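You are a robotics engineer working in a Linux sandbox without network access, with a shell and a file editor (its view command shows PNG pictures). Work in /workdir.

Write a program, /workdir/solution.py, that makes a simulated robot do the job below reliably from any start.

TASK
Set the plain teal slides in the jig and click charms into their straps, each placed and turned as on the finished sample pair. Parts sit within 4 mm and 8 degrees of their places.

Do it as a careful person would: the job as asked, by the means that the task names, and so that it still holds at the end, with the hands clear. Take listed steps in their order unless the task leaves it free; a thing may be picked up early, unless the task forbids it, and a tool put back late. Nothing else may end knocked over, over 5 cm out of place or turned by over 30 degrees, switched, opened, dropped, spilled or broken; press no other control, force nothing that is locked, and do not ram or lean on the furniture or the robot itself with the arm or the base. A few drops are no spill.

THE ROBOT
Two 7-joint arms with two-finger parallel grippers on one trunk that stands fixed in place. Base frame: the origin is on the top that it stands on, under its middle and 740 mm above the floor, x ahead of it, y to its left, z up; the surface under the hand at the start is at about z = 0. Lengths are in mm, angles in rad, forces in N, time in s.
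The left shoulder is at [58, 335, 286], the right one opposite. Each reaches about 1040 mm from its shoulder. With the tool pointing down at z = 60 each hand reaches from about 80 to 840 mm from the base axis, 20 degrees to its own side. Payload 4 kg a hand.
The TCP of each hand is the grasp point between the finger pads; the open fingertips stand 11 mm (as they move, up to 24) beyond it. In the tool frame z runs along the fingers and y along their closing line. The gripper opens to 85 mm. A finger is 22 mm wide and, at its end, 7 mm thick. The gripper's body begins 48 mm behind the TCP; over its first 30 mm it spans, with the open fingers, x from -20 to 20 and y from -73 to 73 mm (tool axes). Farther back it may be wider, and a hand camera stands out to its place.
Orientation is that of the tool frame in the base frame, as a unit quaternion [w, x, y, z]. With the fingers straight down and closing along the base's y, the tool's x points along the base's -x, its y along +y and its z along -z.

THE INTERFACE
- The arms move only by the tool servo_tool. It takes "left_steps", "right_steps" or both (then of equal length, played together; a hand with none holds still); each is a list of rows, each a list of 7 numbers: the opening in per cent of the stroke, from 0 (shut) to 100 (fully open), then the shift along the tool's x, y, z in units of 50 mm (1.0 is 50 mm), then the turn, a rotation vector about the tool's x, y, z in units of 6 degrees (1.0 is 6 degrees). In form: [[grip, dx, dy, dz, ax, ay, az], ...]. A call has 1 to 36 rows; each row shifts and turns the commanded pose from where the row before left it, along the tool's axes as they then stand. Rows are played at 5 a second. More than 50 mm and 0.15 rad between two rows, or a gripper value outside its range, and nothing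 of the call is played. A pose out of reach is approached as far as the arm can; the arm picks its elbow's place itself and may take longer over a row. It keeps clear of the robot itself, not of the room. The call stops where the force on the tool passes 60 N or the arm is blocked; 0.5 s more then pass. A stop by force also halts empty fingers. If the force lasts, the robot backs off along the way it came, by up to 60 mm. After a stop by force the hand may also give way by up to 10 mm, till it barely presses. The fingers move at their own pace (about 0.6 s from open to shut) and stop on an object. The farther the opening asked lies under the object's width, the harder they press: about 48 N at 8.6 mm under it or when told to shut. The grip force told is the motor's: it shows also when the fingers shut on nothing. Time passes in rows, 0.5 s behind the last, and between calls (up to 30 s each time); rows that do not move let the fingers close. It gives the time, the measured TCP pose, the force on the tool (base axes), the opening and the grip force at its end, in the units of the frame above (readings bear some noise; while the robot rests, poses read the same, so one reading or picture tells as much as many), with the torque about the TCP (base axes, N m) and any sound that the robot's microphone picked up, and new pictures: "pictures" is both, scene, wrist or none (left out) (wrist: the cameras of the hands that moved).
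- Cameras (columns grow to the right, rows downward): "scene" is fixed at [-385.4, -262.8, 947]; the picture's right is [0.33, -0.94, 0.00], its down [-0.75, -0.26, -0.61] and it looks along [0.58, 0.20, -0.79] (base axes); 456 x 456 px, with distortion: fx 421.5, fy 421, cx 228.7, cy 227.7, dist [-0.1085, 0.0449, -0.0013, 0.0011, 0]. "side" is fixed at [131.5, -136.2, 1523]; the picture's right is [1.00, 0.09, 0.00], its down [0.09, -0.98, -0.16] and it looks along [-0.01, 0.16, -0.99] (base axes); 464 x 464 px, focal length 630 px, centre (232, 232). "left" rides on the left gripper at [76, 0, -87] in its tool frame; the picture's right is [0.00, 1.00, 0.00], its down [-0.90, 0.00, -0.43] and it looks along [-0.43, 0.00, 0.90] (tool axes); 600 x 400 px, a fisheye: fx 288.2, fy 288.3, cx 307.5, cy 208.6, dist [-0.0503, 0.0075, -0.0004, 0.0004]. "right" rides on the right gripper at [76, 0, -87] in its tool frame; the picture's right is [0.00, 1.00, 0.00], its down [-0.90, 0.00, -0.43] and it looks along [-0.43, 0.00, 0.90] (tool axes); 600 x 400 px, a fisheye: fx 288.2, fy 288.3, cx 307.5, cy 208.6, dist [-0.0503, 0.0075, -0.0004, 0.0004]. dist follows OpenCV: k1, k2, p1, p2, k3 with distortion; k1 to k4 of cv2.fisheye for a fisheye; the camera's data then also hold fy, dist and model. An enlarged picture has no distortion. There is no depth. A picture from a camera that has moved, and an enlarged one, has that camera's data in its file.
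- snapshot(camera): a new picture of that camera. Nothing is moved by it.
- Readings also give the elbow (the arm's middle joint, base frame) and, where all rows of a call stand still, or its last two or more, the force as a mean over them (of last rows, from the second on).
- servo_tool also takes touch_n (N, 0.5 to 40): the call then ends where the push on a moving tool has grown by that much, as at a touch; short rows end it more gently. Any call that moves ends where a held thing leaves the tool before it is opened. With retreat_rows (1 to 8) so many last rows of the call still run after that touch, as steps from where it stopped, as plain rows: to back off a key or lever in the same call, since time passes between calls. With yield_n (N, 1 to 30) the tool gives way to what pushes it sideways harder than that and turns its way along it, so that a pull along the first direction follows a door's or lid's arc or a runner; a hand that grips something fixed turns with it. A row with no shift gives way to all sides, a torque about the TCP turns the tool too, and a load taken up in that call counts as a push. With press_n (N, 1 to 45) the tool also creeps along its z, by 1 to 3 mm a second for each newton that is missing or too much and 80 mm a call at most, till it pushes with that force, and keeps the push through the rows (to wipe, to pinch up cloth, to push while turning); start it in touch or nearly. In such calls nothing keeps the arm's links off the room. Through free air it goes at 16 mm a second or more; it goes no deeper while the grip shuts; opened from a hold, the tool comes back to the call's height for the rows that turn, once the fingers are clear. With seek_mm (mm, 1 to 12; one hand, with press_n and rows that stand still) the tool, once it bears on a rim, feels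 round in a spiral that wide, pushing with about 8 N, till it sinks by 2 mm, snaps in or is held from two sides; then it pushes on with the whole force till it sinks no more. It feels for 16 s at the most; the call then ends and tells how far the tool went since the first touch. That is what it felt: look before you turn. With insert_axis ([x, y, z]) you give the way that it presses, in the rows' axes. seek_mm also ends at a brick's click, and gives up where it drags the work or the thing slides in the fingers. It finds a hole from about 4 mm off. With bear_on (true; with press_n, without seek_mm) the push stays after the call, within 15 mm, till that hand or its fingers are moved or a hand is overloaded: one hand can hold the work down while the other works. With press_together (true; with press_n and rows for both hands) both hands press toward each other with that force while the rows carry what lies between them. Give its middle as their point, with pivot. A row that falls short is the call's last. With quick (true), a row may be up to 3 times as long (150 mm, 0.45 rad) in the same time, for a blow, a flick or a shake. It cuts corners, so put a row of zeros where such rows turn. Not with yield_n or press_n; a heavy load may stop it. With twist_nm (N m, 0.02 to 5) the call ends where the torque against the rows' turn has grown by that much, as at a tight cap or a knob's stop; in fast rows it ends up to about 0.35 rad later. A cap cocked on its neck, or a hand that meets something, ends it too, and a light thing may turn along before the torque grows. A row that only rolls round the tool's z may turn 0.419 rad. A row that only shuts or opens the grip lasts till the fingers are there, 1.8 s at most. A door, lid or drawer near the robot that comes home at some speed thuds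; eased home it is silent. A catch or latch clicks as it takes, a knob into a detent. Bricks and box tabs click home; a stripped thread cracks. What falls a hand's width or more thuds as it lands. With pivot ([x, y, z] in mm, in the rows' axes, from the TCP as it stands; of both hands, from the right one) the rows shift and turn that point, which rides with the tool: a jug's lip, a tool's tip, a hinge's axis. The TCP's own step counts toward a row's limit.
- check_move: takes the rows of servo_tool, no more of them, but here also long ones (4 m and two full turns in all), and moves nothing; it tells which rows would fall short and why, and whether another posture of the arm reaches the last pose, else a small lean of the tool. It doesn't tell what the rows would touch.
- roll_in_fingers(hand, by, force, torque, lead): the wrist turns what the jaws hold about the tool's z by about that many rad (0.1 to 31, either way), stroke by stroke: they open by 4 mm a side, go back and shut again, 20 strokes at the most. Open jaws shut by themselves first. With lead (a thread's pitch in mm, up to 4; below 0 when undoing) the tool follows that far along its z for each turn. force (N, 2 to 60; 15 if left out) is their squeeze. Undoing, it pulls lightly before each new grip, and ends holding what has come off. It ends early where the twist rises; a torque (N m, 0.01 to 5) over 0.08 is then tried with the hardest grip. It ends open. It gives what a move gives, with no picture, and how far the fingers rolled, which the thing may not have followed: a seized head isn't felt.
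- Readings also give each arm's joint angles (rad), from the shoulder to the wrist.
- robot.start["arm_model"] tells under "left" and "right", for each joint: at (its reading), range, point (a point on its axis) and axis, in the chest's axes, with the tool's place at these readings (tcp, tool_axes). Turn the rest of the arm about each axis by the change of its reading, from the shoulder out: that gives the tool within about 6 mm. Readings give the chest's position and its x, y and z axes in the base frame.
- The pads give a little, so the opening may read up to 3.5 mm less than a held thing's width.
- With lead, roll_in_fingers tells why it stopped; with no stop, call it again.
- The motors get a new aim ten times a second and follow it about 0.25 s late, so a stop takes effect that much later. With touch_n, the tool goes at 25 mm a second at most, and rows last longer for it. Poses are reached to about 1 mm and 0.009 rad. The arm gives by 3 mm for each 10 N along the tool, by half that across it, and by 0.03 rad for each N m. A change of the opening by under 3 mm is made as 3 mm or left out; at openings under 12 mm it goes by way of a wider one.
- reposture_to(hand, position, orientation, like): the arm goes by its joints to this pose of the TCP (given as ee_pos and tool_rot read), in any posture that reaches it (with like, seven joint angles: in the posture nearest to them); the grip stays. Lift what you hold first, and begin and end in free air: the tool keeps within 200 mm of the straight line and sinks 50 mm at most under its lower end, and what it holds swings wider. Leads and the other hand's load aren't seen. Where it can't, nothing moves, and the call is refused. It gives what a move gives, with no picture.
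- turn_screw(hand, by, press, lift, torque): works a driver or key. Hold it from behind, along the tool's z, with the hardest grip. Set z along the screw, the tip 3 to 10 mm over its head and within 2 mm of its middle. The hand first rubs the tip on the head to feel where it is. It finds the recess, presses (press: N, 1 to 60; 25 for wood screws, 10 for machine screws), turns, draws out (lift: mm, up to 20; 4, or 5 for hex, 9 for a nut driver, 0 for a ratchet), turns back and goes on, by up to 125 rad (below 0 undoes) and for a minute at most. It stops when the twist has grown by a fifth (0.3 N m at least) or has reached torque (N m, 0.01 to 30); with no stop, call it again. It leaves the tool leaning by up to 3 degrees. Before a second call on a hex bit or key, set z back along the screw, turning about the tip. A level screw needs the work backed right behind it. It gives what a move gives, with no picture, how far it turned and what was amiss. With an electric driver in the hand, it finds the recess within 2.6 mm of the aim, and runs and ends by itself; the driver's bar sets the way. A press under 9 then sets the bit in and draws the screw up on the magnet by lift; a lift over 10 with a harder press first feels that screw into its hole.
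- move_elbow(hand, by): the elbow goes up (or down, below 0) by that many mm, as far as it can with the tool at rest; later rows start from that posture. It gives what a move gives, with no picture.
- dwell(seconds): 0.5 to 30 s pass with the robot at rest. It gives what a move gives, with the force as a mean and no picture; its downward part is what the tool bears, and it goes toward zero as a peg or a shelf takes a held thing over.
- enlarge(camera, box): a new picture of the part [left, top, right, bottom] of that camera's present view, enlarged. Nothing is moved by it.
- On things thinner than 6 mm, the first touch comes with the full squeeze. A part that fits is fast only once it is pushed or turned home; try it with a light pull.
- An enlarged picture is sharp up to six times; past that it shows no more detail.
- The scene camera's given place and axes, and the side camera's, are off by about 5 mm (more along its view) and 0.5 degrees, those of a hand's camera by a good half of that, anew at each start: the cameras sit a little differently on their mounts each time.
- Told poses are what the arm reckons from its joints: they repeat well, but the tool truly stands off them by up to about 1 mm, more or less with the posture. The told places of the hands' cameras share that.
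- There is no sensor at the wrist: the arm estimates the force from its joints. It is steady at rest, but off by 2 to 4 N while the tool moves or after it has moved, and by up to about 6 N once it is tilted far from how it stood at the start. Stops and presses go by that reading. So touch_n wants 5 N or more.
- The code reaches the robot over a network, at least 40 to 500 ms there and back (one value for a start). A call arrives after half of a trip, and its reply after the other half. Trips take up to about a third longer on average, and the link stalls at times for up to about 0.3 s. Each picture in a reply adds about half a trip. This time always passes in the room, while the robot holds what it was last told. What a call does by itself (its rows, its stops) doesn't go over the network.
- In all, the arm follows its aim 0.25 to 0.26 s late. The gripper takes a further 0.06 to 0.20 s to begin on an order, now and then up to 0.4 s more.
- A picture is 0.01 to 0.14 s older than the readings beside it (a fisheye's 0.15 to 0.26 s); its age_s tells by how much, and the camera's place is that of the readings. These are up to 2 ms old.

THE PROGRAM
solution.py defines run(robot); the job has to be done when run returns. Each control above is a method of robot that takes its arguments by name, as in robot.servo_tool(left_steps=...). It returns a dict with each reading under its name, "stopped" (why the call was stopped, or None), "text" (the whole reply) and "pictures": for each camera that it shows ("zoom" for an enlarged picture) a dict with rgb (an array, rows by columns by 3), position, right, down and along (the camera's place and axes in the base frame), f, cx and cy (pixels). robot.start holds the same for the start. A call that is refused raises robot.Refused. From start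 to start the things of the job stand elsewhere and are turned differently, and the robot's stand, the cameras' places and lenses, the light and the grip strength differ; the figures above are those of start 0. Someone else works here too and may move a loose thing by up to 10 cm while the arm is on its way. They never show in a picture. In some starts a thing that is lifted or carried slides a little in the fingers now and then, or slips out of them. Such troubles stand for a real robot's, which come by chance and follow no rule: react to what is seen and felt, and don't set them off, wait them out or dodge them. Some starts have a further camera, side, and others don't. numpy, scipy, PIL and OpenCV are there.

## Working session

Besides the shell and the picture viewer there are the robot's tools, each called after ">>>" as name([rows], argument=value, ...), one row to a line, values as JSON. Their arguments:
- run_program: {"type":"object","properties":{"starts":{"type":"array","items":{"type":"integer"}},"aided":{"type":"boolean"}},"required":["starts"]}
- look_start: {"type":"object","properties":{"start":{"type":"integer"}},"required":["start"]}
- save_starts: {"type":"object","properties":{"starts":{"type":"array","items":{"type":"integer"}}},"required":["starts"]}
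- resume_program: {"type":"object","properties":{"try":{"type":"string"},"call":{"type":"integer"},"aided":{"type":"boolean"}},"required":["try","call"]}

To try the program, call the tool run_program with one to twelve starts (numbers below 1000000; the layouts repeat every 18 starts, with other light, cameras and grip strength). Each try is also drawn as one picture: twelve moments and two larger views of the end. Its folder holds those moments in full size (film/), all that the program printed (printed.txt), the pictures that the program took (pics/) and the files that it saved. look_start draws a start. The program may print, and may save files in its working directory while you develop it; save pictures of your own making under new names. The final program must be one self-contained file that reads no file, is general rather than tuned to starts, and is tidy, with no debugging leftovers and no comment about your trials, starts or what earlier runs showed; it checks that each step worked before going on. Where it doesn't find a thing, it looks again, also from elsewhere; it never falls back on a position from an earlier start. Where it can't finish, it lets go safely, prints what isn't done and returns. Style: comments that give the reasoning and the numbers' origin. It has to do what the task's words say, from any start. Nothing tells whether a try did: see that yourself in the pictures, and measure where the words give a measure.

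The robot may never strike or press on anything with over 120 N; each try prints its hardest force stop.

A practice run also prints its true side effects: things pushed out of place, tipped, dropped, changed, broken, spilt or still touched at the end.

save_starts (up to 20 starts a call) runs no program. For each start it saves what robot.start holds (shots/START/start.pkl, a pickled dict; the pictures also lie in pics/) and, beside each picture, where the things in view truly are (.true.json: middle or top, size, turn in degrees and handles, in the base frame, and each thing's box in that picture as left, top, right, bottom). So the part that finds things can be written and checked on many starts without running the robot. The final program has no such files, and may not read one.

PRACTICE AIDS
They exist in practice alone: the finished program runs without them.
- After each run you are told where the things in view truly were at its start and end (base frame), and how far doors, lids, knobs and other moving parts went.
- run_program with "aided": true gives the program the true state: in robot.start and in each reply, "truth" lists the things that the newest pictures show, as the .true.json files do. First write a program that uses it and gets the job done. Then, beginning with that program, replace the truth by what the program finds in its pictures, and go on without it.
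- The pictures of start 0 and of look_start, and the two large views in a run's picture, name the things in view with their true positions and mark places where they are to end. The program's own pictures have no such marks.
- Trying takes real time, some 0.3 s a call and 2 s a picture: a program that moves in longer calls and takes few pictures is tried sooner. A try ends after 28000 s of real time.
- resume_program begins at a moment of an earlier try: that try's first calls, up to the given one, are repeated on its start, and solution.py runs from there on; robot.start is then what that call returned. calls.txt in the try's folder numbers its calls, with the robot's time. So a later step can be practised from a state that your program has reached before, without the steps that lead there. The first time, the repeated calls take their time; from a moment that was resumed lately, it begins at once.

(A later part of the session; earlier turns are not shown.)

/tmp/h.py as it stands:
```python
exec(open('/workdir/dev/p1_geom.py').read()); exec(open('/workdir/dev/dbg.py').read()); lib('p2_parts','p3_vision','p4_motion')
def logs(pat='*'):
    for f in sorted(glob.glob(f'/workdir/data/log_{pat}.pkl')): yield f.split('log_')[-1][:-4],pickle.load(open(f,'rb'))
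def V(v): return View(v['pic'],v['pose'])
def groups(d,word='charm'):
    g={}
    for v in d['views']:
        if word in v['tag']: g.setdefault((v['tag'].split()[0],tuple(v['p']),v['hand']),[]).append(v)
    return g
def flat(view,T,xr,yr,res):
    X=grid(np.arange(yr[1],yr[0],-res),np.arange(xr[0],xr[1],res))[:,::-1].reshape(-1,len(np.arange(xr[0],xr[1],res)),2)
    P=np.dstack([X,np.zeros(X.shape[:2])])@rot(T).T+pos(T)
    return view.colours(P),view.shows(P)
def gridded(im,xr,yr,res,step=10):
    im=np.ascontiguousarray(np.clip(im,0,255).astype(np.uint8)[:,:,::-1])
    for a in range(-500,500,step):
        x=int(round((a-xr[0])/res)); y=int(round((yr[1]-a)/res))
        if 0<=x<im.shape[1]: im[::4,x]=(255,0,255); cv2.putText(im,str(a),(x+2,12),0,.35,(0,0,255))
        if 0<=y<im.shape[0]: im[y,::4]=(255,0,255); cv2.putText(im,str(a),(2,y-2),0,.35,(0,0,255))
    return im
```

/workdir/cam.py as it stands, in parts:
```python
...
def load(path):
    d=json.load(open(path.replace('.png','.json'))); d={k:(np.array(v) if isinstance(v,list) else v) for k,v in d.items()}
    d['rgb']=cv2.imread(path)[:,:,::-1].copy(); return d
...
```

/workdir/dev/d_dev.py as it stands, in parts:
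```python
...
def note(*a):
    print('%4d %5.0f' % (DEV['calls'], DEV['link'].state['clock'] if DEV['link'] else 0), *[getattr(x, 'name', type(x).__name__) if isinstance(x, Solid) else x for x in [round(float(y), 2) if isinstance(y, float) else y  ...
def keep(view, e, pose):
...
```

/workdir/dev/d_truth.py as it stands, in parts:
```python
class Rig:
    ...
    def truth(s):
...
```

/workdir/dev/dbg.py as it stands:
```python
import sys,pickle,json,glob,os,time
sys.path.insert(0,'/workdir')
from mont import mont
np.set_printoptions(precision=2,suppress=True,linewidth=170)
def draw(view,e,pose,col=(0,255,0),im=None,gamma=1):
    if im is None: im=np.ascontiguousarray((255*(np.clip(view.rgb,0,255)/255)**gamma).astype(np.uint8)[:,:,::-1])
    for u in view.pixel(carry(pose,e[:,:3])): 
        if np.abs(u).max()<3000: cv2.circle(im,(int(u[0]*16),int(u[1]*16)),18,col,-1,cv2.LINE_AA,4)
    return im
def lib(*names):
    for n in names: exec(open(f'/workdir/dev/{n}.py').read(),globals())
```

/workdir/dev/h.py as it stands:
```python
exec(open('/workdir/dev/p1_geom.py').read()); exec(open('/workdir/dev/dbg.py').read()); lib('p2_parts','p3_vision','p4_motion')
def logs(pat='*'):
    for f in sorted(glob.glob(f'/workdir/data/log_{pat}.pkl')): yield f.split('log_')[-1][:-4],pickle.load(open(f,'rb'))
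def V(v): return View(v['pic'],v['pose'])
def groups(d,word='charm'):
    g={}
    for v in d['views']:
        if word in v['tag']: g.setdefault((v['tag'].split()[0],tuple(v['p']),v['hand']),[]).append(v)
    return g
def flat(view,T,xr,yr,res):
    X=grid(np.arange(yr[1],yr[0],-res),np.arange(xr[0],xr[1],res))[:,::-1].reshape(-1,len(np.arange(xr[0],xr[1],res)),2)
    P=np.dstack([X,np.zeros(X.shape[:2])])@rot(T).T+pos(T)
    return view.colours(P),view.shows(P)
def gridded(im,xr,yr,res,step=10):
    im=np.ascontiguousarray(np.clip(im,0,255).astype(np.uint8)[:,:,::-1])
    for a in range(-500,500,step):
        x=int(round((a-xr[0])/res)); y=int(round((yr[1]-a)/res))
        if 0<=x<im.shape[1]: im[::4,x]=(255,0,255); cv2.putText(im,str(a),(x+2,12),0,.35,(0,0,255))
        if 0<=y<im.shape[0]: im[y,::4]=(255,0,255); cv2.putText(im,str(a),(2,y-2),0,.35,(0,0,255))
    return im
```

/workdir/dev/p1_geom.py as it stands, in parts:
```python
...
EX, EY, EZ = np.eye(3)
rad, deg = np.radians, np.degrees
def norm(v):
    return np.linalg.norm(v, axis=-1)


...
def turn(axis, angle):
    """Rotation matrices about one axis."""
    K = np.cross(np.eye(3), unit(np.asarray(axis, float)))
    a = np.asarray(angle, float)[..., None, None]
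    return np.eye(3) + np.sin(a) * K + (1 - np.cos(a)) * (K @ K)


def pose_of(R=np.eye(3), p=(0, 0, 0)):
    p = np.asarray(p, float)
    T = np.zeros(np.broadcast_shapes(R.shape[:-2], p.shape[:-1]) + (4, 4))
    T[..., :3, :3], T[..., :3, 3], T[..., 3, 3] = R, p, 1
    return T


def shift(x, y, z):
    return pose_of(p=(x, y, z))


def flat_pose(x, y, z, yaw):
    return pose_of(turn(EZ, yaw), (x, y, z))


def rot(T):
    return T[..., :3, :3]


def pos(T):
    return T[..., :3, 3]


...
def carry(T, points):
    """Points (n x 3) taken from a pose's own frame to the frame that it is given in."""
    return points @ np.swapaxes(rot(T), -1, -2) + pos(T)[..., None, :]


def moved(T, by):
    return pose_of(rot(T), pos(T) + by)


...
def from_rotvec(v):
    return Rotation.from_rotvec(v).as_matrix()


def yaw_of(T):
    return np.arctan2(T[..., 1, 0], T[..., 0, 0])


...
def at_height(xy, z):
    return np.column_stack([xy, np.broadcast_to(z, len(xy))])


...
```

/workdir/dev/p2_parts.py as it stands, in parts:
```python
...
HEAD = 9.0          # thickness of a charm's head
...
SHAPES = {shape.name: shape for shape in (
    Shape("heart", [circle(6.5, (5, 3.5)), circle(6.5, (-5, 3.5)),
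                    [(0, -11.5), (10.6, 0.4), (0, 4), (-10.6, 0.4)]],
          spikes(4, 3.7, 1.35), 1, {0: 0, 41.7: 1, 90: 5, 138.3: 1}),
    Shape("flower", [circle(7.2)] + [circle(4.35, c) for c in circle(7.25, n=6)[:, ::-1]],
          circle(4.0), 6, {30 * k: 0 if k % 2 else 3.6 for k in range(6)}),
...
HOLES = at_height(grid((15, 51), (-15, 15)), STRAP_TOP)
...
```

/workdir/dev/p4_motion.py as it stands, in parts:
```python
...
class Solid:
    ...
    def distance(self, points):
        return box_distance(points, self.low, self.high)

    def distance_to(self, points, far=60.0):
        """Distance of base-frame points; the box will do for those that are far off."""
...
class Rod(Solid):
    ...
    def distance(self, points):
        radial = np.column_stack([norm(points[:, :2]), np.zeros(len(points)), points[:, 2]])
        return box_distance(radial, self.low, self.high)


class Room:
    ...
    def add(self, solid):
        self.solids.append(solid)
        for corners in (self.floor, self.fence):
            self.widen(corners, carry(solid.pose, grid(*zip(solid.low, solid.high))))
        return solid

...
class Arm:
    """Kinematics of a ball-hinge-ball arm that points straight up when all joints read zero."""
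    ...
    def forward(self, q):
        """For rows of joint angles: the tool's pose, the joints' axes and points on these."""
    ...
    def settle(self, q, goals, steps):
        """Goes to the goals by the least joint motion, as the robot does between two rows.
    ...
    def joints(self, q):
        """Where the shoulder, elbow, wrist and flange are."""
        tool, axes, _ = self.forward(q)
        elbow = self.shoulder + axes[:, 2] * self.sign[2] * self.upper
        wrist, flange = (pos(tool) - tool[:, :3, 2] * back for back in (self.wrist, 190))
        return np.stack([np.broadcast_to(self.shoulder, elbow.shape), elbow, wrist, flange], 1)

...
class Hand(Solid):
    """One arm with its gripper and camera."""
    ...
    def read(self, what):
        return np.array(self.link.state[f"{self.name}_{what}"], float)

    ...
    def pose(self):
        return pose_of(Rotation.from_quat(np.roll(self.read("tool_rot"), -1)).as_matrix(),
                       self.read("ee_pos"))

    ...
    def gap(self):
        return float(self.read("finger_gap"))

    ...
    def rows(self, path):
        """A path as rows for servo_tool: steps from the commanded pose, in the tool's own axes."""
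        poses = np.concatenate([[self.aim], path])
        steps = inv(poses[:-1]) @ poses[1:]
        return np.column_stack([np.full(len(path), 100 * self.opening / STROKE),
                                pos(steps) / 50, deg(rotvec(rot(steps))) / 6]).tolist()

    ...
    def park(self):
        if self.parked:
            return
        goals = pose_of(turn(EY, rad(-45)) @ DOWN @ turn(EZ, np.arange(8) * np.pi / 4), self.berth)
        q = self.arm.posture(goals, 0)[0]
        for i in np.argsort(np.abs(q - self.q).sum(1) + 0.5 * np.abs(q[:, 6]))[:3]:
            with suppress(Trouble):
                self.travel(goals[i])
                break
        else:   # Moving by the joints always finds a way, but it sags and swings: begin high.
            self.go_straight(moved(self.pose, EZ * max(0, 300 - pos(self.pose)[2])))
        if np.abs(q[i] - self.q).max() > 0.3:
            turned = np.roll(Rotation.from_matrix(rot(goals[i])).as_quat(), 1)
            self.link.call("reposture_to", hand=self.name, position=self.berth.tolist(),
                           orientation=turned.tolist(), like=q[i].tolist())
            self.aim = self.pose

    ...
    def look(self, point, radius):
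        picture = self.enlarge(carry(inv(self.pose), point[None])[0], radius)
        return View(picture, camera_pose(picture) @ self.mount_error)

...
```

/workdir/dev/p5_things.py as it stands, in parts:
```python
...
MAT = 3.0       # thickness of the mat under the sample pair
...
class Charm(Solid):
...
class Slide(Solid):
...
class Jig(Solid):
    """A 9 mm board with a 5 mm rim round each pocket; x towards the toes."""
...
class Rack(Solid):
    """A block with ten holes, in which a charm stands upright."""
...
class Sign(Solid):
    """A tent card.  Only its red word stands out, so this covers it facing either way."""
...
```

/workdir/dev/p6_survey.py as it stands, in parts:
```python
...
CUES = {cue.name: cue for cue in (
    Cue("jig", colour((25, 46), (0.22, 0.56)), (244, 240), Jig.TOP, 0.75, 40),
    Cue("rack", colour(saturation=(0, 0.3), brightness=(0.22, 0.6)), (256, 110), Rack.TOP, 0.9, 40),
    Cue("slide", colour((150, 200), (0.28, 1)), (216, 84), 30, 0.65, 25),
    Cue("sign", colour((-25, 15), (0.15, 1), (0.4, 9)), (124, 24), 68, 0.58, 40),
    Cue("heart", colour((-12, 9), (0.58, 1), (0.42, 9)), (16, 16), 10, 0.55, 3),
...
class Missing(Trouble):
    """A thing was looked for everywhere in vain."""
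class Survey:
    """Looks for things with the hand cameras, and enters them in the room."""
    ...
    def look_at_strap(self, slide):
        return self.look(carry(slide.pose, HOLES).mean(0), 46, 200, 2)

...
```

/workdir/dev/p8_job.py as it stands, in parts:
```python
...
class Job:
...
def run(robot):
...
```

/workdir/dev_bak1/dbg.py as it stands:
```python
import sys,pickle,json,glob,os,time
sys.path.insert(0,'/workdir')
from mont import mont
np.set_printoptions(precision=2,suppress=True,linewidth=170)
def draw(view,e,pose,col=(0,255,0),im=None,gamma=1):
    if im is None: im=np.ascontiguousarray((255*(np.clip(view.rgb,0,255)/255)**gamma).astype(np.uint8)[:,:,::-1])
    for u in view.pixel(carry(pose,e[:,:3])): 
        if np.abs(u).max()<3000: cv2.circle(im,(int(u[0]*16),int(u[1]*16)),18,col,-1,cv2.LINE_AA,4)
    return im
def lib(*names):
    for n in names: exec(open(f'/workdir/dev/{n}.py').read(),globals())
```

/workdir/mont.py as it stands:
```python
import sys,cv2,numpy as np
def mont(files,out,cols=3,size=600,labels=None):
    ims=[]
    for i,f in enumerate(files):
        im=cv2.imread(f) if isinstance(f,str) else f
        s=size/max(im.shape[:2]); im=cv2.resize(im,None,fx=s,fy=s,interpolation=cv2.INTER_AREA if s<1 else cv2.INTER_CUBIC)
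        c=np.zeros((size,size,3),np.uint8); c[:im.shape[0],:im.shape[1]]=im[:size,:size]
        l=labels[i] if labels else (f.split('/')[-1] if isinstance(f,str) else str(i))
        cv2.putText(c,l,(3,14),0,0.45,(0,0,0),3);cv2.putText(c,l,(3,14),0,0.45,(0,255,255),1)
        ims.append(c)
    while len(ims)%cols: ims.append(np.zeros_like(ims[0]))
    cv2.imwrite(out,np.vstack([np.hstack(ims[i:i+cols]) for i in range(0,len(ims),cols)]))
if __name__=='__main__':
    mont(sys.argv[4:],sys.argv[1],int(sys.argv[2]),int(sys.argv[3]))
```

```bash
cd /workdir && ls runs/018_start1 && sed -n '158,163p;344,352p' runs/018_start1/calls.txt | cut -c1-400; cat dev/fake.py; cat dev/w.py; cat dev/rv.py; nproc
```

```text
calls.txt
film
film.png
pics
printed.txt
solution.py
views.pkl
158 293.8 s servo_tool
159 295.9 s servo_tool
160 297.9 s servo_tool
161 299.4 s servo_tool
162 313.1 s check_move
163 321.0 s servo_tool
344 729.0 s servo_tool
345 730.5 s servo_tool
346 730.7 s enlarge
347 733.1 s servo_tool
348 760.6 s move_elbow
349 793.1 s servo_tool
350 795.5 s servo_tool
351 826.7 s servo_tool
352 857.9 s servo_tool
exec(open('/workdir/dev/h.py').read()); lib('p5_things','p7_plan')
class Fake:
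    Refused=Exception
    def __init__(s,k): s.start=pickle.load(open(f'/workdir/shots/{k}/start.pkl','rb'))
    def snapshot(s,camera): return dict(pictures=s.start['pictures'],text='')
def world(k,J):
    link=Link(Fake(k)); room=Room(); hands=[Hand(link,room,h) for h in('left','right')]; P=pose_of(p=J)
    jig=room.add(Jig(P)); rack=room.add(Rack(P@shift(5,-205,0)))
    room.add(Solid(P,(150,-115,0),(372,115,73))); room.add(Solid(P,(232,-302,0),(318,-138,93)))
    for p in((55,-180),(105,-230)): room.add(Rod(J+(*p,0),J+(*p,24),13))
    slides={s:room.add(Slide(jig.pocket(s),s)) for s in(1,-1)}
    for c in (room.floor,room.fence): room.widen(c,np.array([J+(0,480,0)]))
    return room,hands,jig,rack,slides
"""python dev/w.py runs/X cols size first_call last_call [step]: montage of kept views, with fitted edges"""
import sys,pickle,cv2,numpy as np
sys.path.insert(0,'/workdir')
from mont import mont
vs=pickle.load(open(sys.argv[1]+'/views.pkl','rb')); a,b=int(sys.argv[4]),int(sys.argv[5])
by={}
for v in vs:
    if a<=v['call']<=b: by[v['call']]=v
ims=[];tags=[]
for c,v in by.items():
    im=np.ascontiguousarray(cv2.imdecode(v['rgb'],1)[:,:,::-1])
    if v['e'] is not None and len(v['e']):
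        P=v['e'][:,:3]@v['pose'][:3,:3].T+v['pose'][:3,3]; L=(P-v['cam'][:3,3])@v['cam'][:3,:3]
        for u in L[:,:2]/L[:,2:]*v['f']+v['c']:
            if np.abs(u).max()<3000: cv2.circle(im,(int(u[0]*16),int(u[1]*16)),22,(255,0,255),-1,cv2.LINE_AA,4)
    ims.append(im); tags.append(str(c))
mont(ims,'/tmp/a.png',int(sys.argv[2]),int(sys.argv[3]),tags)
def run_views(path):
    out={}
    for v in pickle.load(open(path+'/views.pkl','rb')):
        w=View.__new__(View); w.rgb=cv2.imdecode(v['rgb'],1).astype(np.float32); w.f,w.centre,w.pose=v['f'],v['c'],v['cam']; out[v['call']]=w
    return out
2
```

View /workdir/runs/018_start1/film.png

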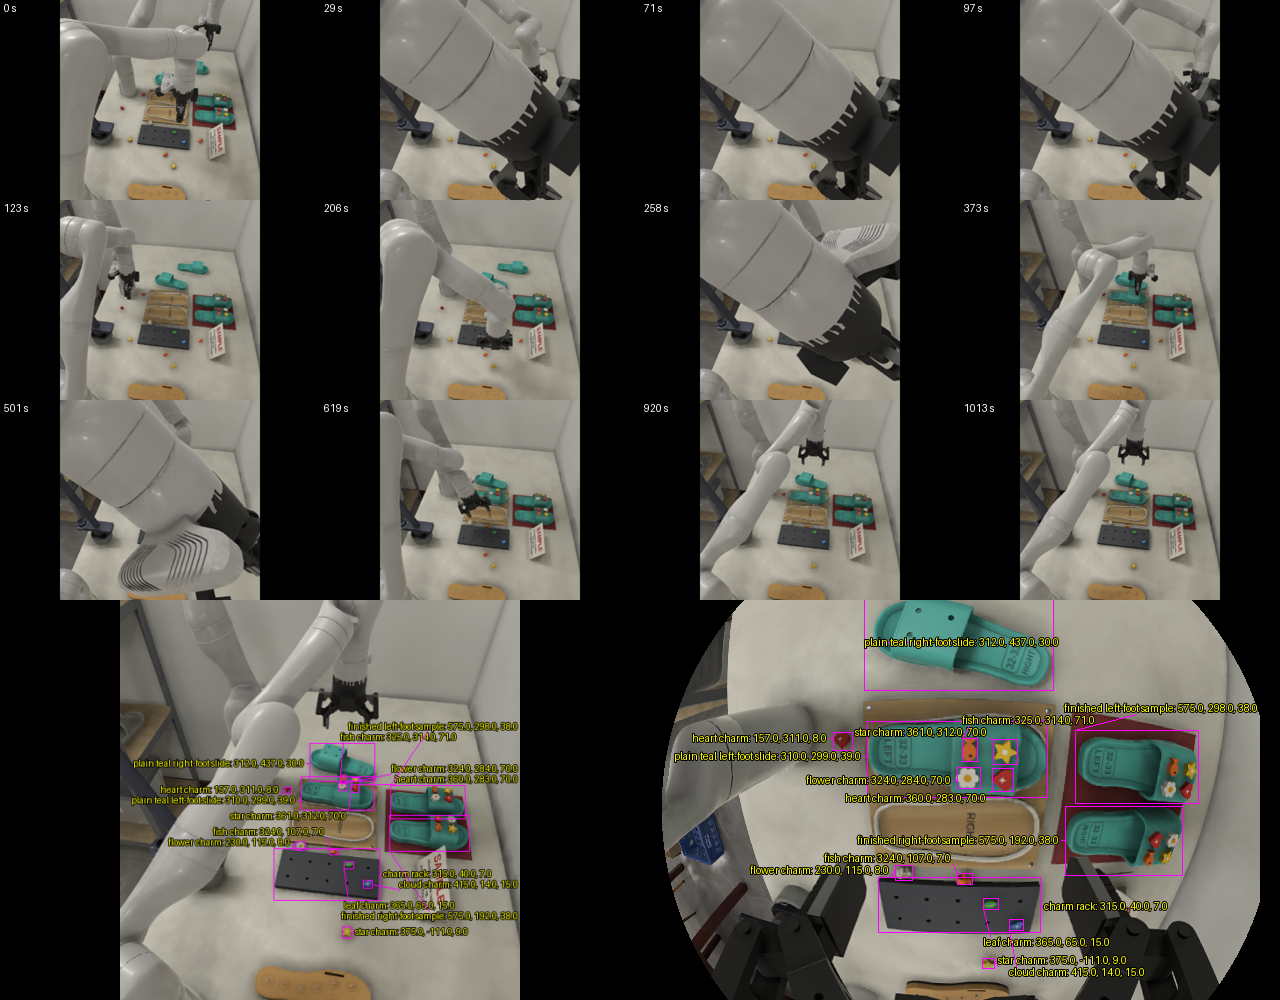

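```bash
cd /workdir && cat dev/h.py; python -c "
import pickle,numpy as np
np.set_printoptions(precision=2,suppress=True,linewidth=200)
s=pickle.load(open('shots/1/start.pkl','rb'))
print(s.keys())
for h in('left','right'):
    m=s['arm_model'][h]
    for k in m: print(h,k,np.array(m[k]).tolist())
print(s['text'][:1500])
"; ls shots/1 shots/1/pics data; cat shots/1/pics/*side*.true.json 2>/dev/null | head -c 1500
```

```text
exec(open('/workdir/dev/p1_geom.py').read()); exec(open('/workdir/dev/dbg.py').read()); lib('p2_parts','p3_vision','p4_motion')
def logs(pat='*'):
    for f in sorted(glob.glob(f'/workdir/data/log_{pat}.pkl')): yield f.split('log_')[-1][:-4],pickle.load(open(f,'rb'))
def V(v): return View(v['pic'],v['pose'])
def groups(d,word='charm'):
    g={}
    for v in d['views']:
        if word in v['tag']: g.setdefault((v['tag'].split()[0],tuple(v['p']),v['hand']),[]).append(v)
    return g
def flat(view,T,xr,yr,res):
    X=grid(np.arange(yr[1],yr[0],-res),np.arange(xr[0],xr[1],res))[:,::-1].reshape(-1,len(np.arange(xr[0],xr[1],res)),2)
    P=np.dstack([X,np.zeros(X.shape[:2])])@rot(T).T+pos(T)
    return view.colours(P),view.shows(P)
def gridded(im,xr,yr,res,step=10):
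    im=np.ascontiguousarray(np.clip(im,0,255).astype(np.uint8)[:,:,::-1])
    for a in range(-500,500,step):
        x=int(round((a-xr[0])/res)); y=int(round((yr[1]-a)/res))
        if 0<=x<im.shape[1]: im[::4,x]=(255,0,255); cv2.putText(im,str(a),(x+2,12),0,.35,(0,0,255))
        if 0<=y<im.shape[0]: im[y,::4]=(255,0,255); cv2.putText(im,str(a),(2,y-2),0,.35,(0,0,255))
    return im
dict_keys(['stopped', 'text', 'clock', 'left_ee_pos', 'left_tool_rot', 'left_force', 'left_ft_torque', 'left_finger_gap', 'left_gripper_force', 'left_joint angles', 'left_elbow', 'right_ee_pos', 'right_tool_rot', 'right_force', 'right_ft_torque', 'right_finger_gap', 'right_gripper_force', 'right_joint angles', 'right_elbow', 'chest position', 'chest axes', 'pictures', 'arm_model'])
left at [-0.13631, 0.54053, 0.54297, 1.41668, -0.28274, 1.26205, -2.43997]
left range [[-3.05433, 3.05433], [-2.19911, 2.19911], [-3.05433, 3.05433], [0.03491, 2.53073], [-3.05433, 3.05433], [-2.04204, 2.04204], [-3.05433, 3.05433]]
left point [[60.0, 330.0, -128.3], [59.3, 335.3, 0.0], [165.6, 356.3, 180.4], [276.4, 366.0, 359.1], [431.6, 489.2, 294.1], [508.8, 554.2, 262.0], [509.0, 554.1, 94.5]]
left axis [[0.0, 0.0, -1.0], [-0.1358, 0.9907, 0.0], [0.5098, 0.0699, 0.8575], [-0.5552, 0.7881, 0.2658], [0.7277, 0.615, -0.3037], [-0.6455, 0.7638, 0.0001], [0.0001, 0.0002, -1.0]]
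left slides [False, False, False, False, False, False, False]
left tcp [509.0, 554.1, -47.5]
left tool_axes [[-1.0, -0.0001, -0.0001], [-0.0001, 1.0, 0.0002], [0.0001, 0.0002, -1.0]]
right at [0.82606, 0.42953, -0.01466, 1.47236, 0.00384, 1.23953, 2.29982]
right range [[-3.05433, 3.05433], [-2.19911, 2.19911], [-3.05433, 3.05433], [0.03491, 2.53073], [-3.05433, 3.05433], [-2.04204, 2.04204], [-3.05433, 3.05433]]
right point [[60.0, -330.0, -128.3], [64.0, -333.6, 0.0], [128.0, -273.6, 191.3], [182.7, -204.9, 382.6], [309.3, -53.7, 314.9], [375.9, 21.2, 280.5], [375.5, 21.6, 113.0]]
right axis [[0.0, 0.0, 1.0], [-0.7353, 0.6778, 0.0], [-0.2822, -0.3062, -0.9092], [-0.7442, 0.668, 0.0061], [-0.6302, -0.7051, 0.325], [-0.745, 0.667, 0.0024], [0.0016, -0.0018, 1.0]]
right slides [False, False, False, False, False, False, False]
right tcp [375.3, 21.8, -29.0]
right tool_axes [[-1.0, 0.0012, 0.0016], [0.0012, 1.0, 0.0018], [-0.0016, 0.0018, -1.0]]
clock: 0.0
left_ee_pos: [509.1, 554.2, 238.2]
left_tool_rot: [0.0, 0.0, 1.0, 0.0]
left_force: [0.0, 0.0, 0.0]
left_ft_torque: [0.0, 0.0, 0.0]
left_finger_gap: 85.0
left_gripper_force: 0.0
left_joint angles: [-0.136, 0.541, 0.543, 1.417, -0.283, 1.262, -2.44]
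left_elbow: [277.1, 366.0, 645.1]
right_ee_pos: [375.3, 21.7, 256.8]
right_tool_rot: [-0.001, 0.001, 1.0, 0.001]
right_force: [0.0, 0.0, 0.0]
right_ft_torque: [0.0, 0.0, 0.0]
right_finger_gap: 85.0
right_gripper_force: 0.0
right_joint angles: [0.826, 0.429, -0.014, 1.473, 0.003, 1.239, 2.3]
right_elbow: [183.1, -205.0, 668.1]
chest position: [-0.1, -0.0, 285.6]
chest axes: [[1.0, -0.0002, 0.0], [0.0002, 1.0, 0.0], [0.0, 0.0, 1.0]]
data:
closeups.pkl
log_006_start13.pkl
log_006_start2.pkl
log_007_start1.pkl
log_007_start10.pkl
log_007_start12.pkl
log_007_start14.pkl
log_007_start15.pkl
log_007_start17.pkl
log_007_start7.pkl
log_007_start9.pkl
poses.pkl

shots/1:
pics
start.pkl

shots/1/pics:
000_left.json
000_left.png
000_left.true.json
000_right.json
000_right.png
000_right.true.json
000_scene.json
000_scene.png
000_scene.true.json
000_side.json
000_side.png
000_side.true.json
{"time_s": 0.0, "things": [{"name": "plain teal left-foot slide", "centre": [450.0, 600.0, 30.0], "size": [85.0, 214.0, 60.0], "yaw": -92.0, "tilt": 0, "foot_top_z": [0.0, 60.0], "box": [328, 73, 416, 120]}, {"name": "plain teal right-foot slide", "centre": [312.0, 437.0, 30.0], "size": [85.0, 214.0, 60.0], "yaw": 74.0, "tilt": 0, "foot_top_z": [0.0, 60.0], "box": [258, 109, 342, 171]}, {"name": "star charm", "centre": [145.0, -2.0, 9.0], "size": [24.0, 22.0, 17.0], "yaw": 122.0, "tilt": 0, "foot_top_z": [0.0, 17.0], "box": [177, 295, 187, 305]}, {"name": "heart charm", "centre": [50.0, 192.0, 8.0], "size": [23.0, 21.0, 17.0], "yaw": -43.0, "tilt": 45, "foot_top_z": [-6.0, 21.0], "box": [163, 203, 173, 214]}, {"name": "fish charm", "centre": [503.0, 38.0, 7.0], "size": [23.0, 14.0, 17.0], "yaw": -136.0, "tilt": 90, "foot_top_z": [0.0, 14.0], "box": [334, 319, 345, 329]}, {"name": "flower charm", "centre":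 [24.0, 83.0, 9.0], "size": [21.0, 23.0, 17.0], "yaw": 157.0, "tilt": 0, "foot_top_z": [0.0, 17.0], "box": [136, 245, 147, 255]}, {"name": "flower charm", "centre": [230.0, 115.0, 8.0], "size": [21.0, 23.0, 17.0], "yaw": 127.0, "tilt": 42, "foot_top_z": [-6.0, 21.0], "box": [227, 256, 237, 267]}, {"name": "star charm", "centre": [375.0, -111.0, 9.0], "size": [24.0, 22.0, 17.0], "yaw": 142.0, "tilt": 0, "foot_top_z": [0.0, 17.0], "box": [264, 369, 274, 380]}, {"name": "heart charm", "centre": [157.0, 311.0, 8.0], "size": [23.0, 21.0, 17.0], "yaw": 8.0, "tilt": 45, "foot_top_z"
```

```bash
cd /workdir && python - <<'E'
import pickle,numpy as np,json,glob
np.set_printoptions(precision=1,suppress=True,linewidth=200)
for k in range(18):
    th={}
    for f in glob.glob(f'shots/{k}/pics/*.true.json'):
        d=json.load(open(f))
        for t in (d if isinstance(d,list) else d.get('things',d)):
            th[(t['name'],tuple(np.round(t.get('middle',t.get('top')))))]=t
    if k==0: print(list(th.values())[0])
    print(k,' '.join(f"{n.replace(' charm','').replace('plain teal ','')[:7]}({p[0]:.0f},{p[1]:.0f})" for (n,p),t in sorted(th.items()) if any(w in n for w in('plain','star','heart','fish','flower','rack'))))
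E
```

```text
AttributeError: 'NoneType' object has no attribute 'rint'

The above exception was the direct cause of the following exception:

Traceback (most recent call last):
  File "<stdin>", line 8, in <module>
TypeError: loop of ufunc does not support argument 0 of type NoneType which has no callable rint method
```

```bash
cd /workdir && python - <<'E'
import pickle,numpy as np,json,glob
np.set_printoptions(precision=1,suppress=True,linewidth=200)
L={}
for k in range(18):
    th={}
    for f in glob.glob(f'shots/{k}/pics/*.true.json'):
        for t in json.load(open(f))['things']:
            if 'centre' in t: th[(t['name'],tuple(t['centre']))]=t
    L[k]=list(th.values())
    print(k,' '.join(f"{n.replace(' charm','').replace('plain teal ','')[:4]}({p[0]:.0f},{p[1]:.0f},{p[2]:.0f}|{t['yaw']:.0f},{t['tilt']})" for (n,p),t in sorted(th.items(),key=lambda x:x[0]) if any(w in n for w in('plain','star','heart','fish','flower','rack'))))
print({t['name'] for l in L.values() for t in l})
pickle.dump(L,open('data/truth.pkl','wb'))
d=pickle.load(open('data/poses.pkl','rb')); print(type(d),len(d)); print(list(d.items())[:2] if isinstance(d,dict) else d[:2])
E
```

```text
0 fish(163,-286,7|-37,90) fish(190,-90,7|-72,90) flow(351,-90,9|-42,0) flow(457,-95,9|46,0) hear(155,-52,11|-153,90) hear(291,-288,8|-41,45) left(387,458,30|146,0) righ(234,222,30|-100,0) star(66,-211,9|-134,0) star(247,-239,9|-37,0)
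1 char(315,40,7|-90,0) fish(334,-59,7|-150,90) fish(503,38,7|-136,90) flow(24,83,9|157,0) flow(230,115,8|127,42) hear(50,192,8|-43,45) hear(157,311,8|8,45) left(450,600,30|-92,0) righ(312,437,30|74,0) star(145,-2,9|122,0) star(375,-111,9|142,0)
2 char(315,-60,7|-90,0) fish(359,-149,7|145,90) fish(378,7,11|-12,137) flow(84,-42,9|-9,0) flow(429,8,9|124,0) hear(189,-139,11|3,90) hear(269,15,9|-1,3) left(217,525,30|-46,0) righ(259,328,30|-107,0) star(151,130,9|128,0) star(339,-211,9|-50,0)
3 fish(87,-207,7|126,90) fish(268,-88,7|31,90) flow(243,-253,9|-118,0) flow(462,-244,9|136,0) hear(141,4,8|-39,45) hear(475,-121,11|50,90) left(345,476,30|-168,0) righ(325,211,30|82,0) star(139,-255,9|39,0) star(412,-92,10|-1,90)
4 char(315,-160,7|-90,0) fish(395,-290,7|178,90) fish(444,-31,7|164,90) flow(333,-300,9|-40,0) flow(512,-118,9|-178,0) hear(183,204,11|80,90) hear(479,-201,8|158,45) left(460,411,30|-121,0) righ(342,249,30|-87,0) star(37,-163,9|-153,0) star(462,-112,9|152,0)
5 char(265,-310,7|-90,0) fish(307,-397,7|176,90) fish(443,-316,7|-15,90) flow(106,-214,9|-80,0) flow(201,-245,11|179,90) hear(113,-135,11|-177,90) hear(220,-429,8|-47,45) left(362,287,30|1,0) righ(174,70,30|-92,0) star(330,-463,9|-97,0) star(398,-208,8|-125,43)
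6 fish(23,-104,7|101,90) fish(438,-201,7|-83,90) flow(188,-306,9|62,0) flow(395,-128,9|-168,0) hear(91,-250,11|-97,90) hear(164,-142,11|14,90) left(370,361,30|88,0) righ(225,197,30|-69,0) star(260,-346,9|-104,0) star(442,-154,9|-18,0)
7 char(315,40,7|-90,0) fish(20,162,7|-16,90) fish(348,-66,7|-109,90) flow(121,13,9|63,0) flow(147,220,9|57,180) hear(88,188,8|-161,45) hear(445,126,7|68,90) left(189,668,30|-38,0) righ(249,434,30|-104,0) star(130,237,9|58,0) star(359,-112,9|50,0)
8 char(315,-160,7|-90,0) fish(102,-85,7|104,90) fish(477,-103,7|-41,90) flow(107,15,9|93,0) flow(135,-234,9|-103,0) hear(135,-24,8|95,45) hear(373,-282,11|34,90) left(422,450,30|-60,0) righ(272,283,30|-85,0) star(263,-92,9|-144,0) star(509,-184,9|7,0)
9 char(315,-160,7|-90,0) fish(107,-223,7|-178,90) fish(150,-114,7|176,90) flow(242,-299,9|18,0) flow(348,-275,9|-176,0) hear(216,-90,8|159,45) hear(362,-85,6|-71,54) left(273,442,30|-65,0) righ(271,238,30|83,0) star(118,15,9|137,0) star(498,-120,9|107,0)
10 char(315,-260,7|-90,0) fish(119,-275,7|160,90) fish(175,-168,7|104,90) flow(67,-124,9|-87,0) flow(142,-218,9|-23,0) hear(413,-355,11|10,90) hear(504,-246,8|-82,45) left(421,312,30|8,0) righ(223,161,30|128,0) star(81,-26,9|60,0) star(346,-191,11|-27,90)
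11 fish(127,-48,7|-87,90) fish(483,-342,7|-40,90) flow(393,-363,9|-66,0) flow(472,-198,9|55,0) hear(101,-108,8|116,45) hear(276,-184,13|3,145) left(322,338,30|-68,0) righ(367,161,30|-90,0) star(201,-323,8|92,43) star(444,-125,8|104,45)
12 fish(121,-122,7|2,90) fish(454,-478,7|79,90) flow(235,-288,9|121,0) flow(438,-352,9|111,0) hear(15,-250,8|178,45) hear(228,-479,11|68,90) left(296,173,30|-90,0) righ(284,39,30|83,0) star(55,-438,9|158,0) star(78,-191,9|-73,0)
13 char(265,-210,7|-90,0) fish(51,-167,7|61,90) fish(234,-335,7|-34,90) flow(101,54,9|19,180) flow(437,-197,9|-132,0) hear(58,-90,8|74,45) hear(285,-139,8|-147,45) left(242,385,30|92,0) righ(222,214,30|-90,0) star(61,-241,9|-117,0) star(318,-289,9|93,0)
14 char(315,-260,7|-90,0) fish(315,-194,9|-27,180) fish(395,-189,7|159,90) flow(69,-64,9|20,0) flow(193,-360,9|5,0) hear(124,-119,11|-119,90) hear(504,-257,8|-115,45) left(258,350,30|45,0) righ(249,135,30|-82,0) star(123,-259,9|-46,0) star(380,-357,9|162,0)
15 char(265,-210,7|-90,0) fish(6,-100,7|73,90) fish(444,-201,7|78,90) flow(84,-100,9|-50,0) flow(84,58,9|151,0) hear(226,-308,11|175,90) hear(240,-334,8|49,45) left(322,397,30|-50,0) righ(205,213,30|-94,0) star(63,-247,9|-37,0) star(113,-45,9|145,0)
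16 char(315,-260,7|-90,0) fish(416,-358,7|159,90) fish(431,102,7|-84,90) flow(117,-118,9|-74,0) flow(167,-16,9|-78,0) hear(55,-197,8|-139,45) hear(487,-244,11|156,90) left(361,299,30|76,0) righ(271,132,30|-69,0) star(347,-408,9|131,0) star(438,-181,9|-128,0)
17 fish(341,-278,7|-28,90) fish(493,-189,7|-160,90) flow(138,-34,9|142,0) flow(442,-119,7|34,43) hear(254,-268,14|101,5) hear(299,-347,8|-45,45) left(307,412,30|163,0) righ(334,201,30|-74,0) star(307,-138,11|81,90) star(463,-325,9|137,0)
{'heart charm', 'sample sign', 'sandal strap', 'finished left-foot sample', 'fish charm', 'flower charm', 'large red knob', 'star charm', 'leaf charm', 'charm rack', 'plain teal right-foot slide', 'finished right-foot sample', 'cloud charm', 'left-foot massage sole', 'plain teal left-foot slide'}
<class 'dict'> 80
[(('006_start13', 'fish', (np.float64(234.0), np.float64(-335.0), np.float64(7.0)), 'right'), array([[   0.8,   -0. ,   -0.6,  234.4],
       [  -0.6,    0. ,   -0.8, -335. ],
       [   0. ,    1. ,    0. ,    6.4],
       [   0. ,    0. ,    0. ,    1. ]])), (('006_start13', 'star', (np.float64(318.0), np.float64(-289.0), np.float64(9.0)), 'right'), array([[   0.9,   -0.4,    0. ,  319. ],
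       [   0.4,    0.9,   -0. , -289. ],
       [  -0. ,    0. ,    1. ,    8.3],
       [   0. ,    0. ,    0. ,    1. ]]))]
```

```bash
cd /workdir && cat > dev/sim.py <<'E'
"""python dev/sim.py layout [seed] [slip]: the job's planning against a kinematic stand-in, with the truth for vision."""
import sys,pickle,time,os,traceback
os.environ['OMP_NUM_THREADS']=os.environ['OPENBLAS_NUM_THREADS']='1'
for p in 'p1_geom p2_parts p3_vision p4_motion p5_things p6_survey p7_plan p8_job'.split():
    exec(compile(open(f'/workdir/dev/{p}.py').read(),f'/workdir/dev/{p}.py','exec'))
from scipy.spatial import ConvexHull
np.set_printoptions(precision=2,suppress=True,linewidth=200)
TRUTH=pickle.load(open('/workdir/data/truth.pkl','rb'))
QUIET=False
def note(*a):
    if not QUIET: print('%4d %5.0f'%(SIM.calls,SIM.clock),*[getattr(x,'name',type(x).__name__) if isinstance(x,Solid) else x for x in [round(float(y),2) if isinstance(y,float) else y for y in a]],flush=True)
def keep(*a): pass
@lru_cache(None)
def rests(name):
    sh=SHAPES[name]; P=np.vstack([sh.skin]+[at_height(sh.rim,z) for z in(0,HEAD)]); h=ConvexHull(P); com=np.r_[sh.rim.mean(0),3.9]; out=[]
    for eq,tri in zip(h.equations,h.simplices):
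        n=eq[:3]; foot=com-n*(n@com+eq[3]); A=np.vstack([P[tri].T,np.ones(3)]); w=np.linalg.lstsq(A,np.r_[foot,1],rcond=None)[0]
        if w.min()>-0.02 and not any(n@m>0.995 for m,_ in out): out.append((n,-eq[3]))
    return out
def rest_pose(name,xy,rng,tilt=None,yaw=None,mid=None):
    R_=rests(name); sh=SHAPES[name]; opts=[]
    for n,d in R_:
        R=turn(np.cross(n,-EZ)+1e-9*EX,np.arccos(np.clip(-n[2],-1,1)))
        c=rng.random()*(60 if tilt is None else 1)+(d*4 if tilt is None else abs(deg(np.arccos(np.clip(R[2,2],-1,1)))-tilt)+3*abs(d+R[2,2]*0.85-mid))
        opts.append((c,R,d))
    _,R,d=min(opts,key=lambda o:o[0])
    a=rng.uniform(0,6.28) if yaw is None or np.hypot(R[0,0],R[1,0])<0.3 else rad(yaw)-np.arctan2(R[1,0],R[0,0])
    return pose_of(turn(EZ,a)@R,(*xy,d))
class Sim:
    class Refused(Exception): pass
    def __init__(s,k,seed=0,slip=0):
        s.start=pickle.load(open(f'/workdir/shots/{k}/start.pkl','rb')); s.rng=np.random.default_rng(seed); s.slip=slip; st=s.start
        chest=pose_of(Rotation.from_matrix(np.transpose(st["chest axes"])).as_matrix(),st["chest position"])
        s.arm={h:Arm(st['arm_model'][h],chest) for h in('left','right')}; s.q={h:np.array(st[f'{h}_joint angles']) for h in s.arm}
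        s.aim={h:s.tool(h) for h in s.arm}; s.gap={h:85. for h in s.arm}; s.width={h:0 for h in s.arm}; s.clock=0; s.calls=0; s.t={}
        T=TRUTH[k]; by=lambda w:[t for t in T if w in t['name']]
        J=(np.array(by('charm rack')[0]['centre'])-(5,-205,7)) if by('charm rack') else np.array(by('finished left')[0]['centre'])-(265,53,38) if by('finished left') else np.array(by('sample sign')[0]['centre'])-(274,-220,46)
        s.J=J; P=pose_of(p=J); s.things={'jig':[Jig(P)],'rack':[Rack(P@shift(5,-205,0))],'sign':[Sign(P@flat_pose(274,-220,0,np.pi/2))],'slide':[]}
        s.things['rack'][0].taken=norm(Rack.HOLES[:,None,:2]-[(50,25),(100,-25)]).min(1)<1
        for side,w in((1,'left'),(-1,'right')):
            t=by(f'plain teal {w}')[0]; a=Slide(flat_pose(*t['centre'][:2],0,rad(t['yaw']+90)),side); a.finished=False
            b=Slide(P@shift(265,53*side,0),side); b.finished=True; s.things['slide']+=[a,b]
        for n in SHAPES:
            s.things[n]=[]
            for t in by(n):
                for i in range(200):
                    p=rest_pose(n,t['centre'][:2],s.rng,t['tilt'] if i<100 else None,t['yaw'] if seed==0 and i==0 else None,t['centre'][2])
                    if t['tilt']<8 and t['centre'][2]>12: p=moved(p,EZ*(14-p[2,3]))
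                    if t['tilt']<8 or min(b.distance_to(carry(p,SHAPES[n].skin)).min() for b in(s.things['jig'][0],s.things['rack'][0]))>-1.5: break
                s.things[n].append(Charm(SHAPES[n],p))
        s.start.update(s.reply())
    def tool(s,h): return s.arm[h].forward(s.q[h][None])[0][0]
    def reply(s,text='',stopped=None):
        s.calls+=1; r=dict(text=text,stopped=stopped,clock=s.clock)
        if s.clock>4000: raise RuntimeError('time')
        for h in s.arm:
            T=s.tool(h); r.update({f'{h}_ee_pos':pos(T),f'{h}_tool_rot':np.roll(Rotation.from_matrix(rot(T)).as_quat(),1),f'{h}_joint angles':s.q[h].copy(),f'{h}_finger_gap':s.gap[h],f'{h}_force':np.zeros(3)})
        return r
    def spend(s,what,t): s.clock+=t; s.t[what]=s.t.get(what,0)+t
    def snapshot(s,camera): return dict(pictures=pickle.load(open('/workdir/shots/%d/start.pkl'%K,'rb'))['pictures'],text='')
    def check_move(s,**k): s.spend('check',.3); return s.reply()
    def servo_tool(s,touch_n=None,press_n=None,**k):
        (h,rows),=[(n[:-6],np.array(v)) for n,v in k.items() if n.endswith('_steps')]; a=s.arm[h]; s.spend('servo',.8)
        assert len(rows)<=36 and norm(rows[:,1:4]).max()<=1.0001 and rad(6)*norm(rows[:,4:]).max()<=0.1501,rows
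        hand=next(x for x in JOB.hands if x.name==h)
        for r in rows:
            s.aim[h]=s.aim[h]@pose_of(from_rotvec(rad(6)*r[4:]),50*r[1:4]); q=s.q[h]
            for _ in range(3): q=np.clip(a.settle(q[None],s.aim[h][None],2)[0][0],a.low,a.high)
            s.spend('servo',max(.2,np.abs(q-s.q[h]).max()/1.0)); s.q[h]=q
            if r[0]*.85>s.width[h]+1: s.width[h]=0
            s.gap[h]=max(r[0]*.85,s.width[h])
            if hand.load and s.width[h] and norm(r[1:4])>.3 and s.rng.random()<s.slip:
                hand.load.drop=pos(s.aim[h]).copy(); s.width[h]=0; s.gap[h]=r[0]*.85; s.aim[h]=s.tool(h); note('SLIP')
                return s.reply(stopped='the held thing left the tool')
        if norm(pos(s.tool(h))-pos(s.aim[h]))>3: s.aim[h]=s.tool(h); note('SIM: fell short',h,s.q[h])
        return s.reply('heard: snap' if press_n and press_n>25 else '')
    def move_elbow(s,hand,by):
        a,q,T=s.arm[hand],s.q[hand],s.tool(hand)[None]; z=lambda q:a.joints(q[None])[0,1,2]; z0=z(q)
        for _ in range(300):
            _,ax,pt=a.forward(q[None]); Jm=np.concatenate([np.cross(ax,pos(T)[:,None]-pt)/300,ax],2)[0]; n=np.linalg.svd(Jm.T)[2][-1]*.03
            c=[a.settle((q+sg*n)[None],T,2)[0][0] for sg in(1,-1)]; c=max(c,key=lambda c:z(c)*np.sign(by))
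            if (z(c)-z(q))*np.sign(by)<0.01 or abs(z(c)-z0)>abs(by) or np.minimum(c-a.low,a.high-c).min()<0.02: break
            q=c
        s.spend('elbow',1+np.abs(q-s.q[hand]).max()/.4); s.q[hand]=q; return s.reply()
    def reposture_to(s,hand,position,orientation,like):
        T=pose_of(Rotation.from_quat(np.roll(orientation,-1)).as_matrix(),position); q=s.arm[hand].settle(np.array([like]),T[None],8)[0][0]
        s.spend('reposture',1+np.abs(q-s.q[hand]).max()/.33); s.q[hand]=q; s.aim[hand]=T; return s.reply()
# ---- truth for vision
class Blind:
    def __init__(s,eye): s.eye=eye
Hand.look=lambda self,point,radius:(SIM.spend('look',.4),Blind(pos(self.pose@self.mount)))[1]
Hand.calibrate=lambda self:True
def _find(self,name,confirm,near):
    c=[t for t in SIM.things[name] if t not in self.room.solids]
    if not c: raise Missing(name)
    t=min(c,key=lambda t:norm(pos(t.pose)-near))
    if name in SHAPES: self.look(pos(t.pose),32,225,2)
    else:
        r=max(140,norm(np.array(CUES[name].size))/2+25); self.look(pos(t.pose),r,2.2*r,1+(name=='sign'))
    if name in('jig','rack'): self.bases.append(t)
    return self.room.add(t)
Survey.find=_find
def _read(self,sample):
    self.look_at_strap(sample); names={1:'flower fish heart star',-1:'fish heart star flower'}[sample.side].split()
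    for n,h in zip(names,HOLES): self.room.add(Charm(SHAPES[n],sample.pose@flat_pose(*(h+MAT*EZ),-np.pi/2)))
    return [(SHAPES[n],flat_pose(*h,-np.pi/2)) for n,h in zip(names,HOLES)]
Survey.read_sample=_read
Job.refit=lambda self,hand,*a,**k:(SIM.spend('look',.4),True)[1]
def fit_pose(edges,views,pose,*a,**k): return pose,1.0
_take=Job.take
def take(self,hold,thing,*a,**k):
    so=hold.hand.set_opening
    def set_opening(o):
        if o<hold.width-1: SIM.width[hold.hand.name]=hold.width if thing in self.charms else 55.5
        so(o)
    hold.hand.set_opening=set_opening
    try: return _take(self,hold,thing,*a,**k)
    finally: del hold.hand.set_opening
Job.take=take
_forget=Job.forget
def forget(self,thing):
    held=thing in self.charms; _forget(self,thing); T=thing.pose
    if held and (hasattr(thing,'drop') or T[2,3]<40):
        for i in range(100):
            p=rest_pose(thing.shape.name,T[:2,3]+SIM.rng.normal(size=2)*(3+i/2+10*hasattr(thing,'drop')),SIM.rng); sk=carry(p,thing.skin)
            if self.room.distance(sk,self.hands).min()>0: break
            if hasattr(thing,'drop') and self.room.distance(sk,(*self.hands,self.rack)).min()>0 and self.rack.distance_to(sk).max()<0.1: p=moved(p,14*EZ); break
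        thing.pose=p
    elif not held and T[2,3]>12: thing.pose=flat_pose(*T[:2,3],0,yaw_of(T))
    thing.__dict__.pop('drop',0)
Job.forget=forget
_init=Job.__init__
def init(self,robot):
    global JOB; JOB=self; _init(self,robot)
Job.__init__=init
def play(k,seed=0,slip=0):
    global SIM,K; K=k; SIM=Sim(k,seed,slip); t=time.process_time()
    try: run(SIM)
    except Exception: traceback.print_exc(file=sys.stdout)
    print(f'#### layout {k} seed {seed}: clock {SIM.clock:.0f} calls {SIM.calls} cpu {time.process_time()-t:.0f}',{a:round(b) for a,b in SIM.t.items()},flush=True)
if __name__=='__main__':
    play(int(sys.argv[1]),int(sys.argv[2]) if len(sys.argv)>2 else 0,float(sys.argv[3]) if len(sys.argv)>3 else 0)
E
timeout 550 python dev/sim.py 1 2>&1 | grep -v "press\|offset\|shut\|insert short" | tail -80
```

```text
  12    19 slide -1 False [312. 437.   0.] 164.0
  14    23 slide 1 True [575. 298.   0.] 0.0
  16    26 slide -1 True [575. 192.   0.] 0.0
  18    29 slide 1 False [450. 600.   0.] -2.0
  68   120 take left slide left -0.58 lean 0.0 width 78.0
  81   144 seat short 0.0
  87   154 seated [ 0. -0. -3.] [0. 0. 0.] 1.0
Setback: no hand reaches both the right slide and its pocket.
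Setback: no hand reaches both the right slide and its pocket.
Setback: no hand reaches both the right slide and its pocket.
Setback: no hand reaches both the right slide and its pocket.
Setback: no hand reaches both the right slide and its pocket.
Setback: no hand reaches both the right slide and its pocket.
  87   154 ===== the heart charm on the left slide
  87   154 plan: direct to Rack
  87   154 take heart charm right 0.77 lean 1.0 width 23.0
Setback: the right hand finds no way.
 110   196 plan: direct to left slide
 110   196 take heart charm right 0.88 lean 39.0 width 21.4
 132   239 ===== the flower charm on the left slide
 132   239 plan: direct to left slide
 132   239 take flower charm right 0.91 lean 15.0 width 23.2
 153   279 ===== the star charm on the left slide
 153   279 plan: direct to left slide
 153   279 take star charm left 1.57 lean 0.0 width 22.9
 177   327 ===== the fish charm on the left slide
 177   327 plan: handover to left slide
 177   327 take fish charm left 0.92 lean 0.0 width 6.0
 187   350 take fish charm right 1.63 lean 45.0 width 14.2
 219   415 check heart charm 0.0 0.0 1.0
 219   415 check flower charm 0.0 0.0 1.0
 219   415 check star charm 0.0 0.0 1.0
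 219   415 check fish charm 0.0 0.0 1.0
Not done: the right slide is not in the jig; the heart charm on the right slide is not clicked in; the flower charm on the right slide is not clicked in; the star charm on the right slide is not clicked in; the fish charm on the right slide is not clicked in.
#### layout 1 seed 0: clock 418 calls 221 cpu 214 {'check': 19, 'servo': 344, 'reposture': 11, 'look': 23, 'elbow': 22}
```

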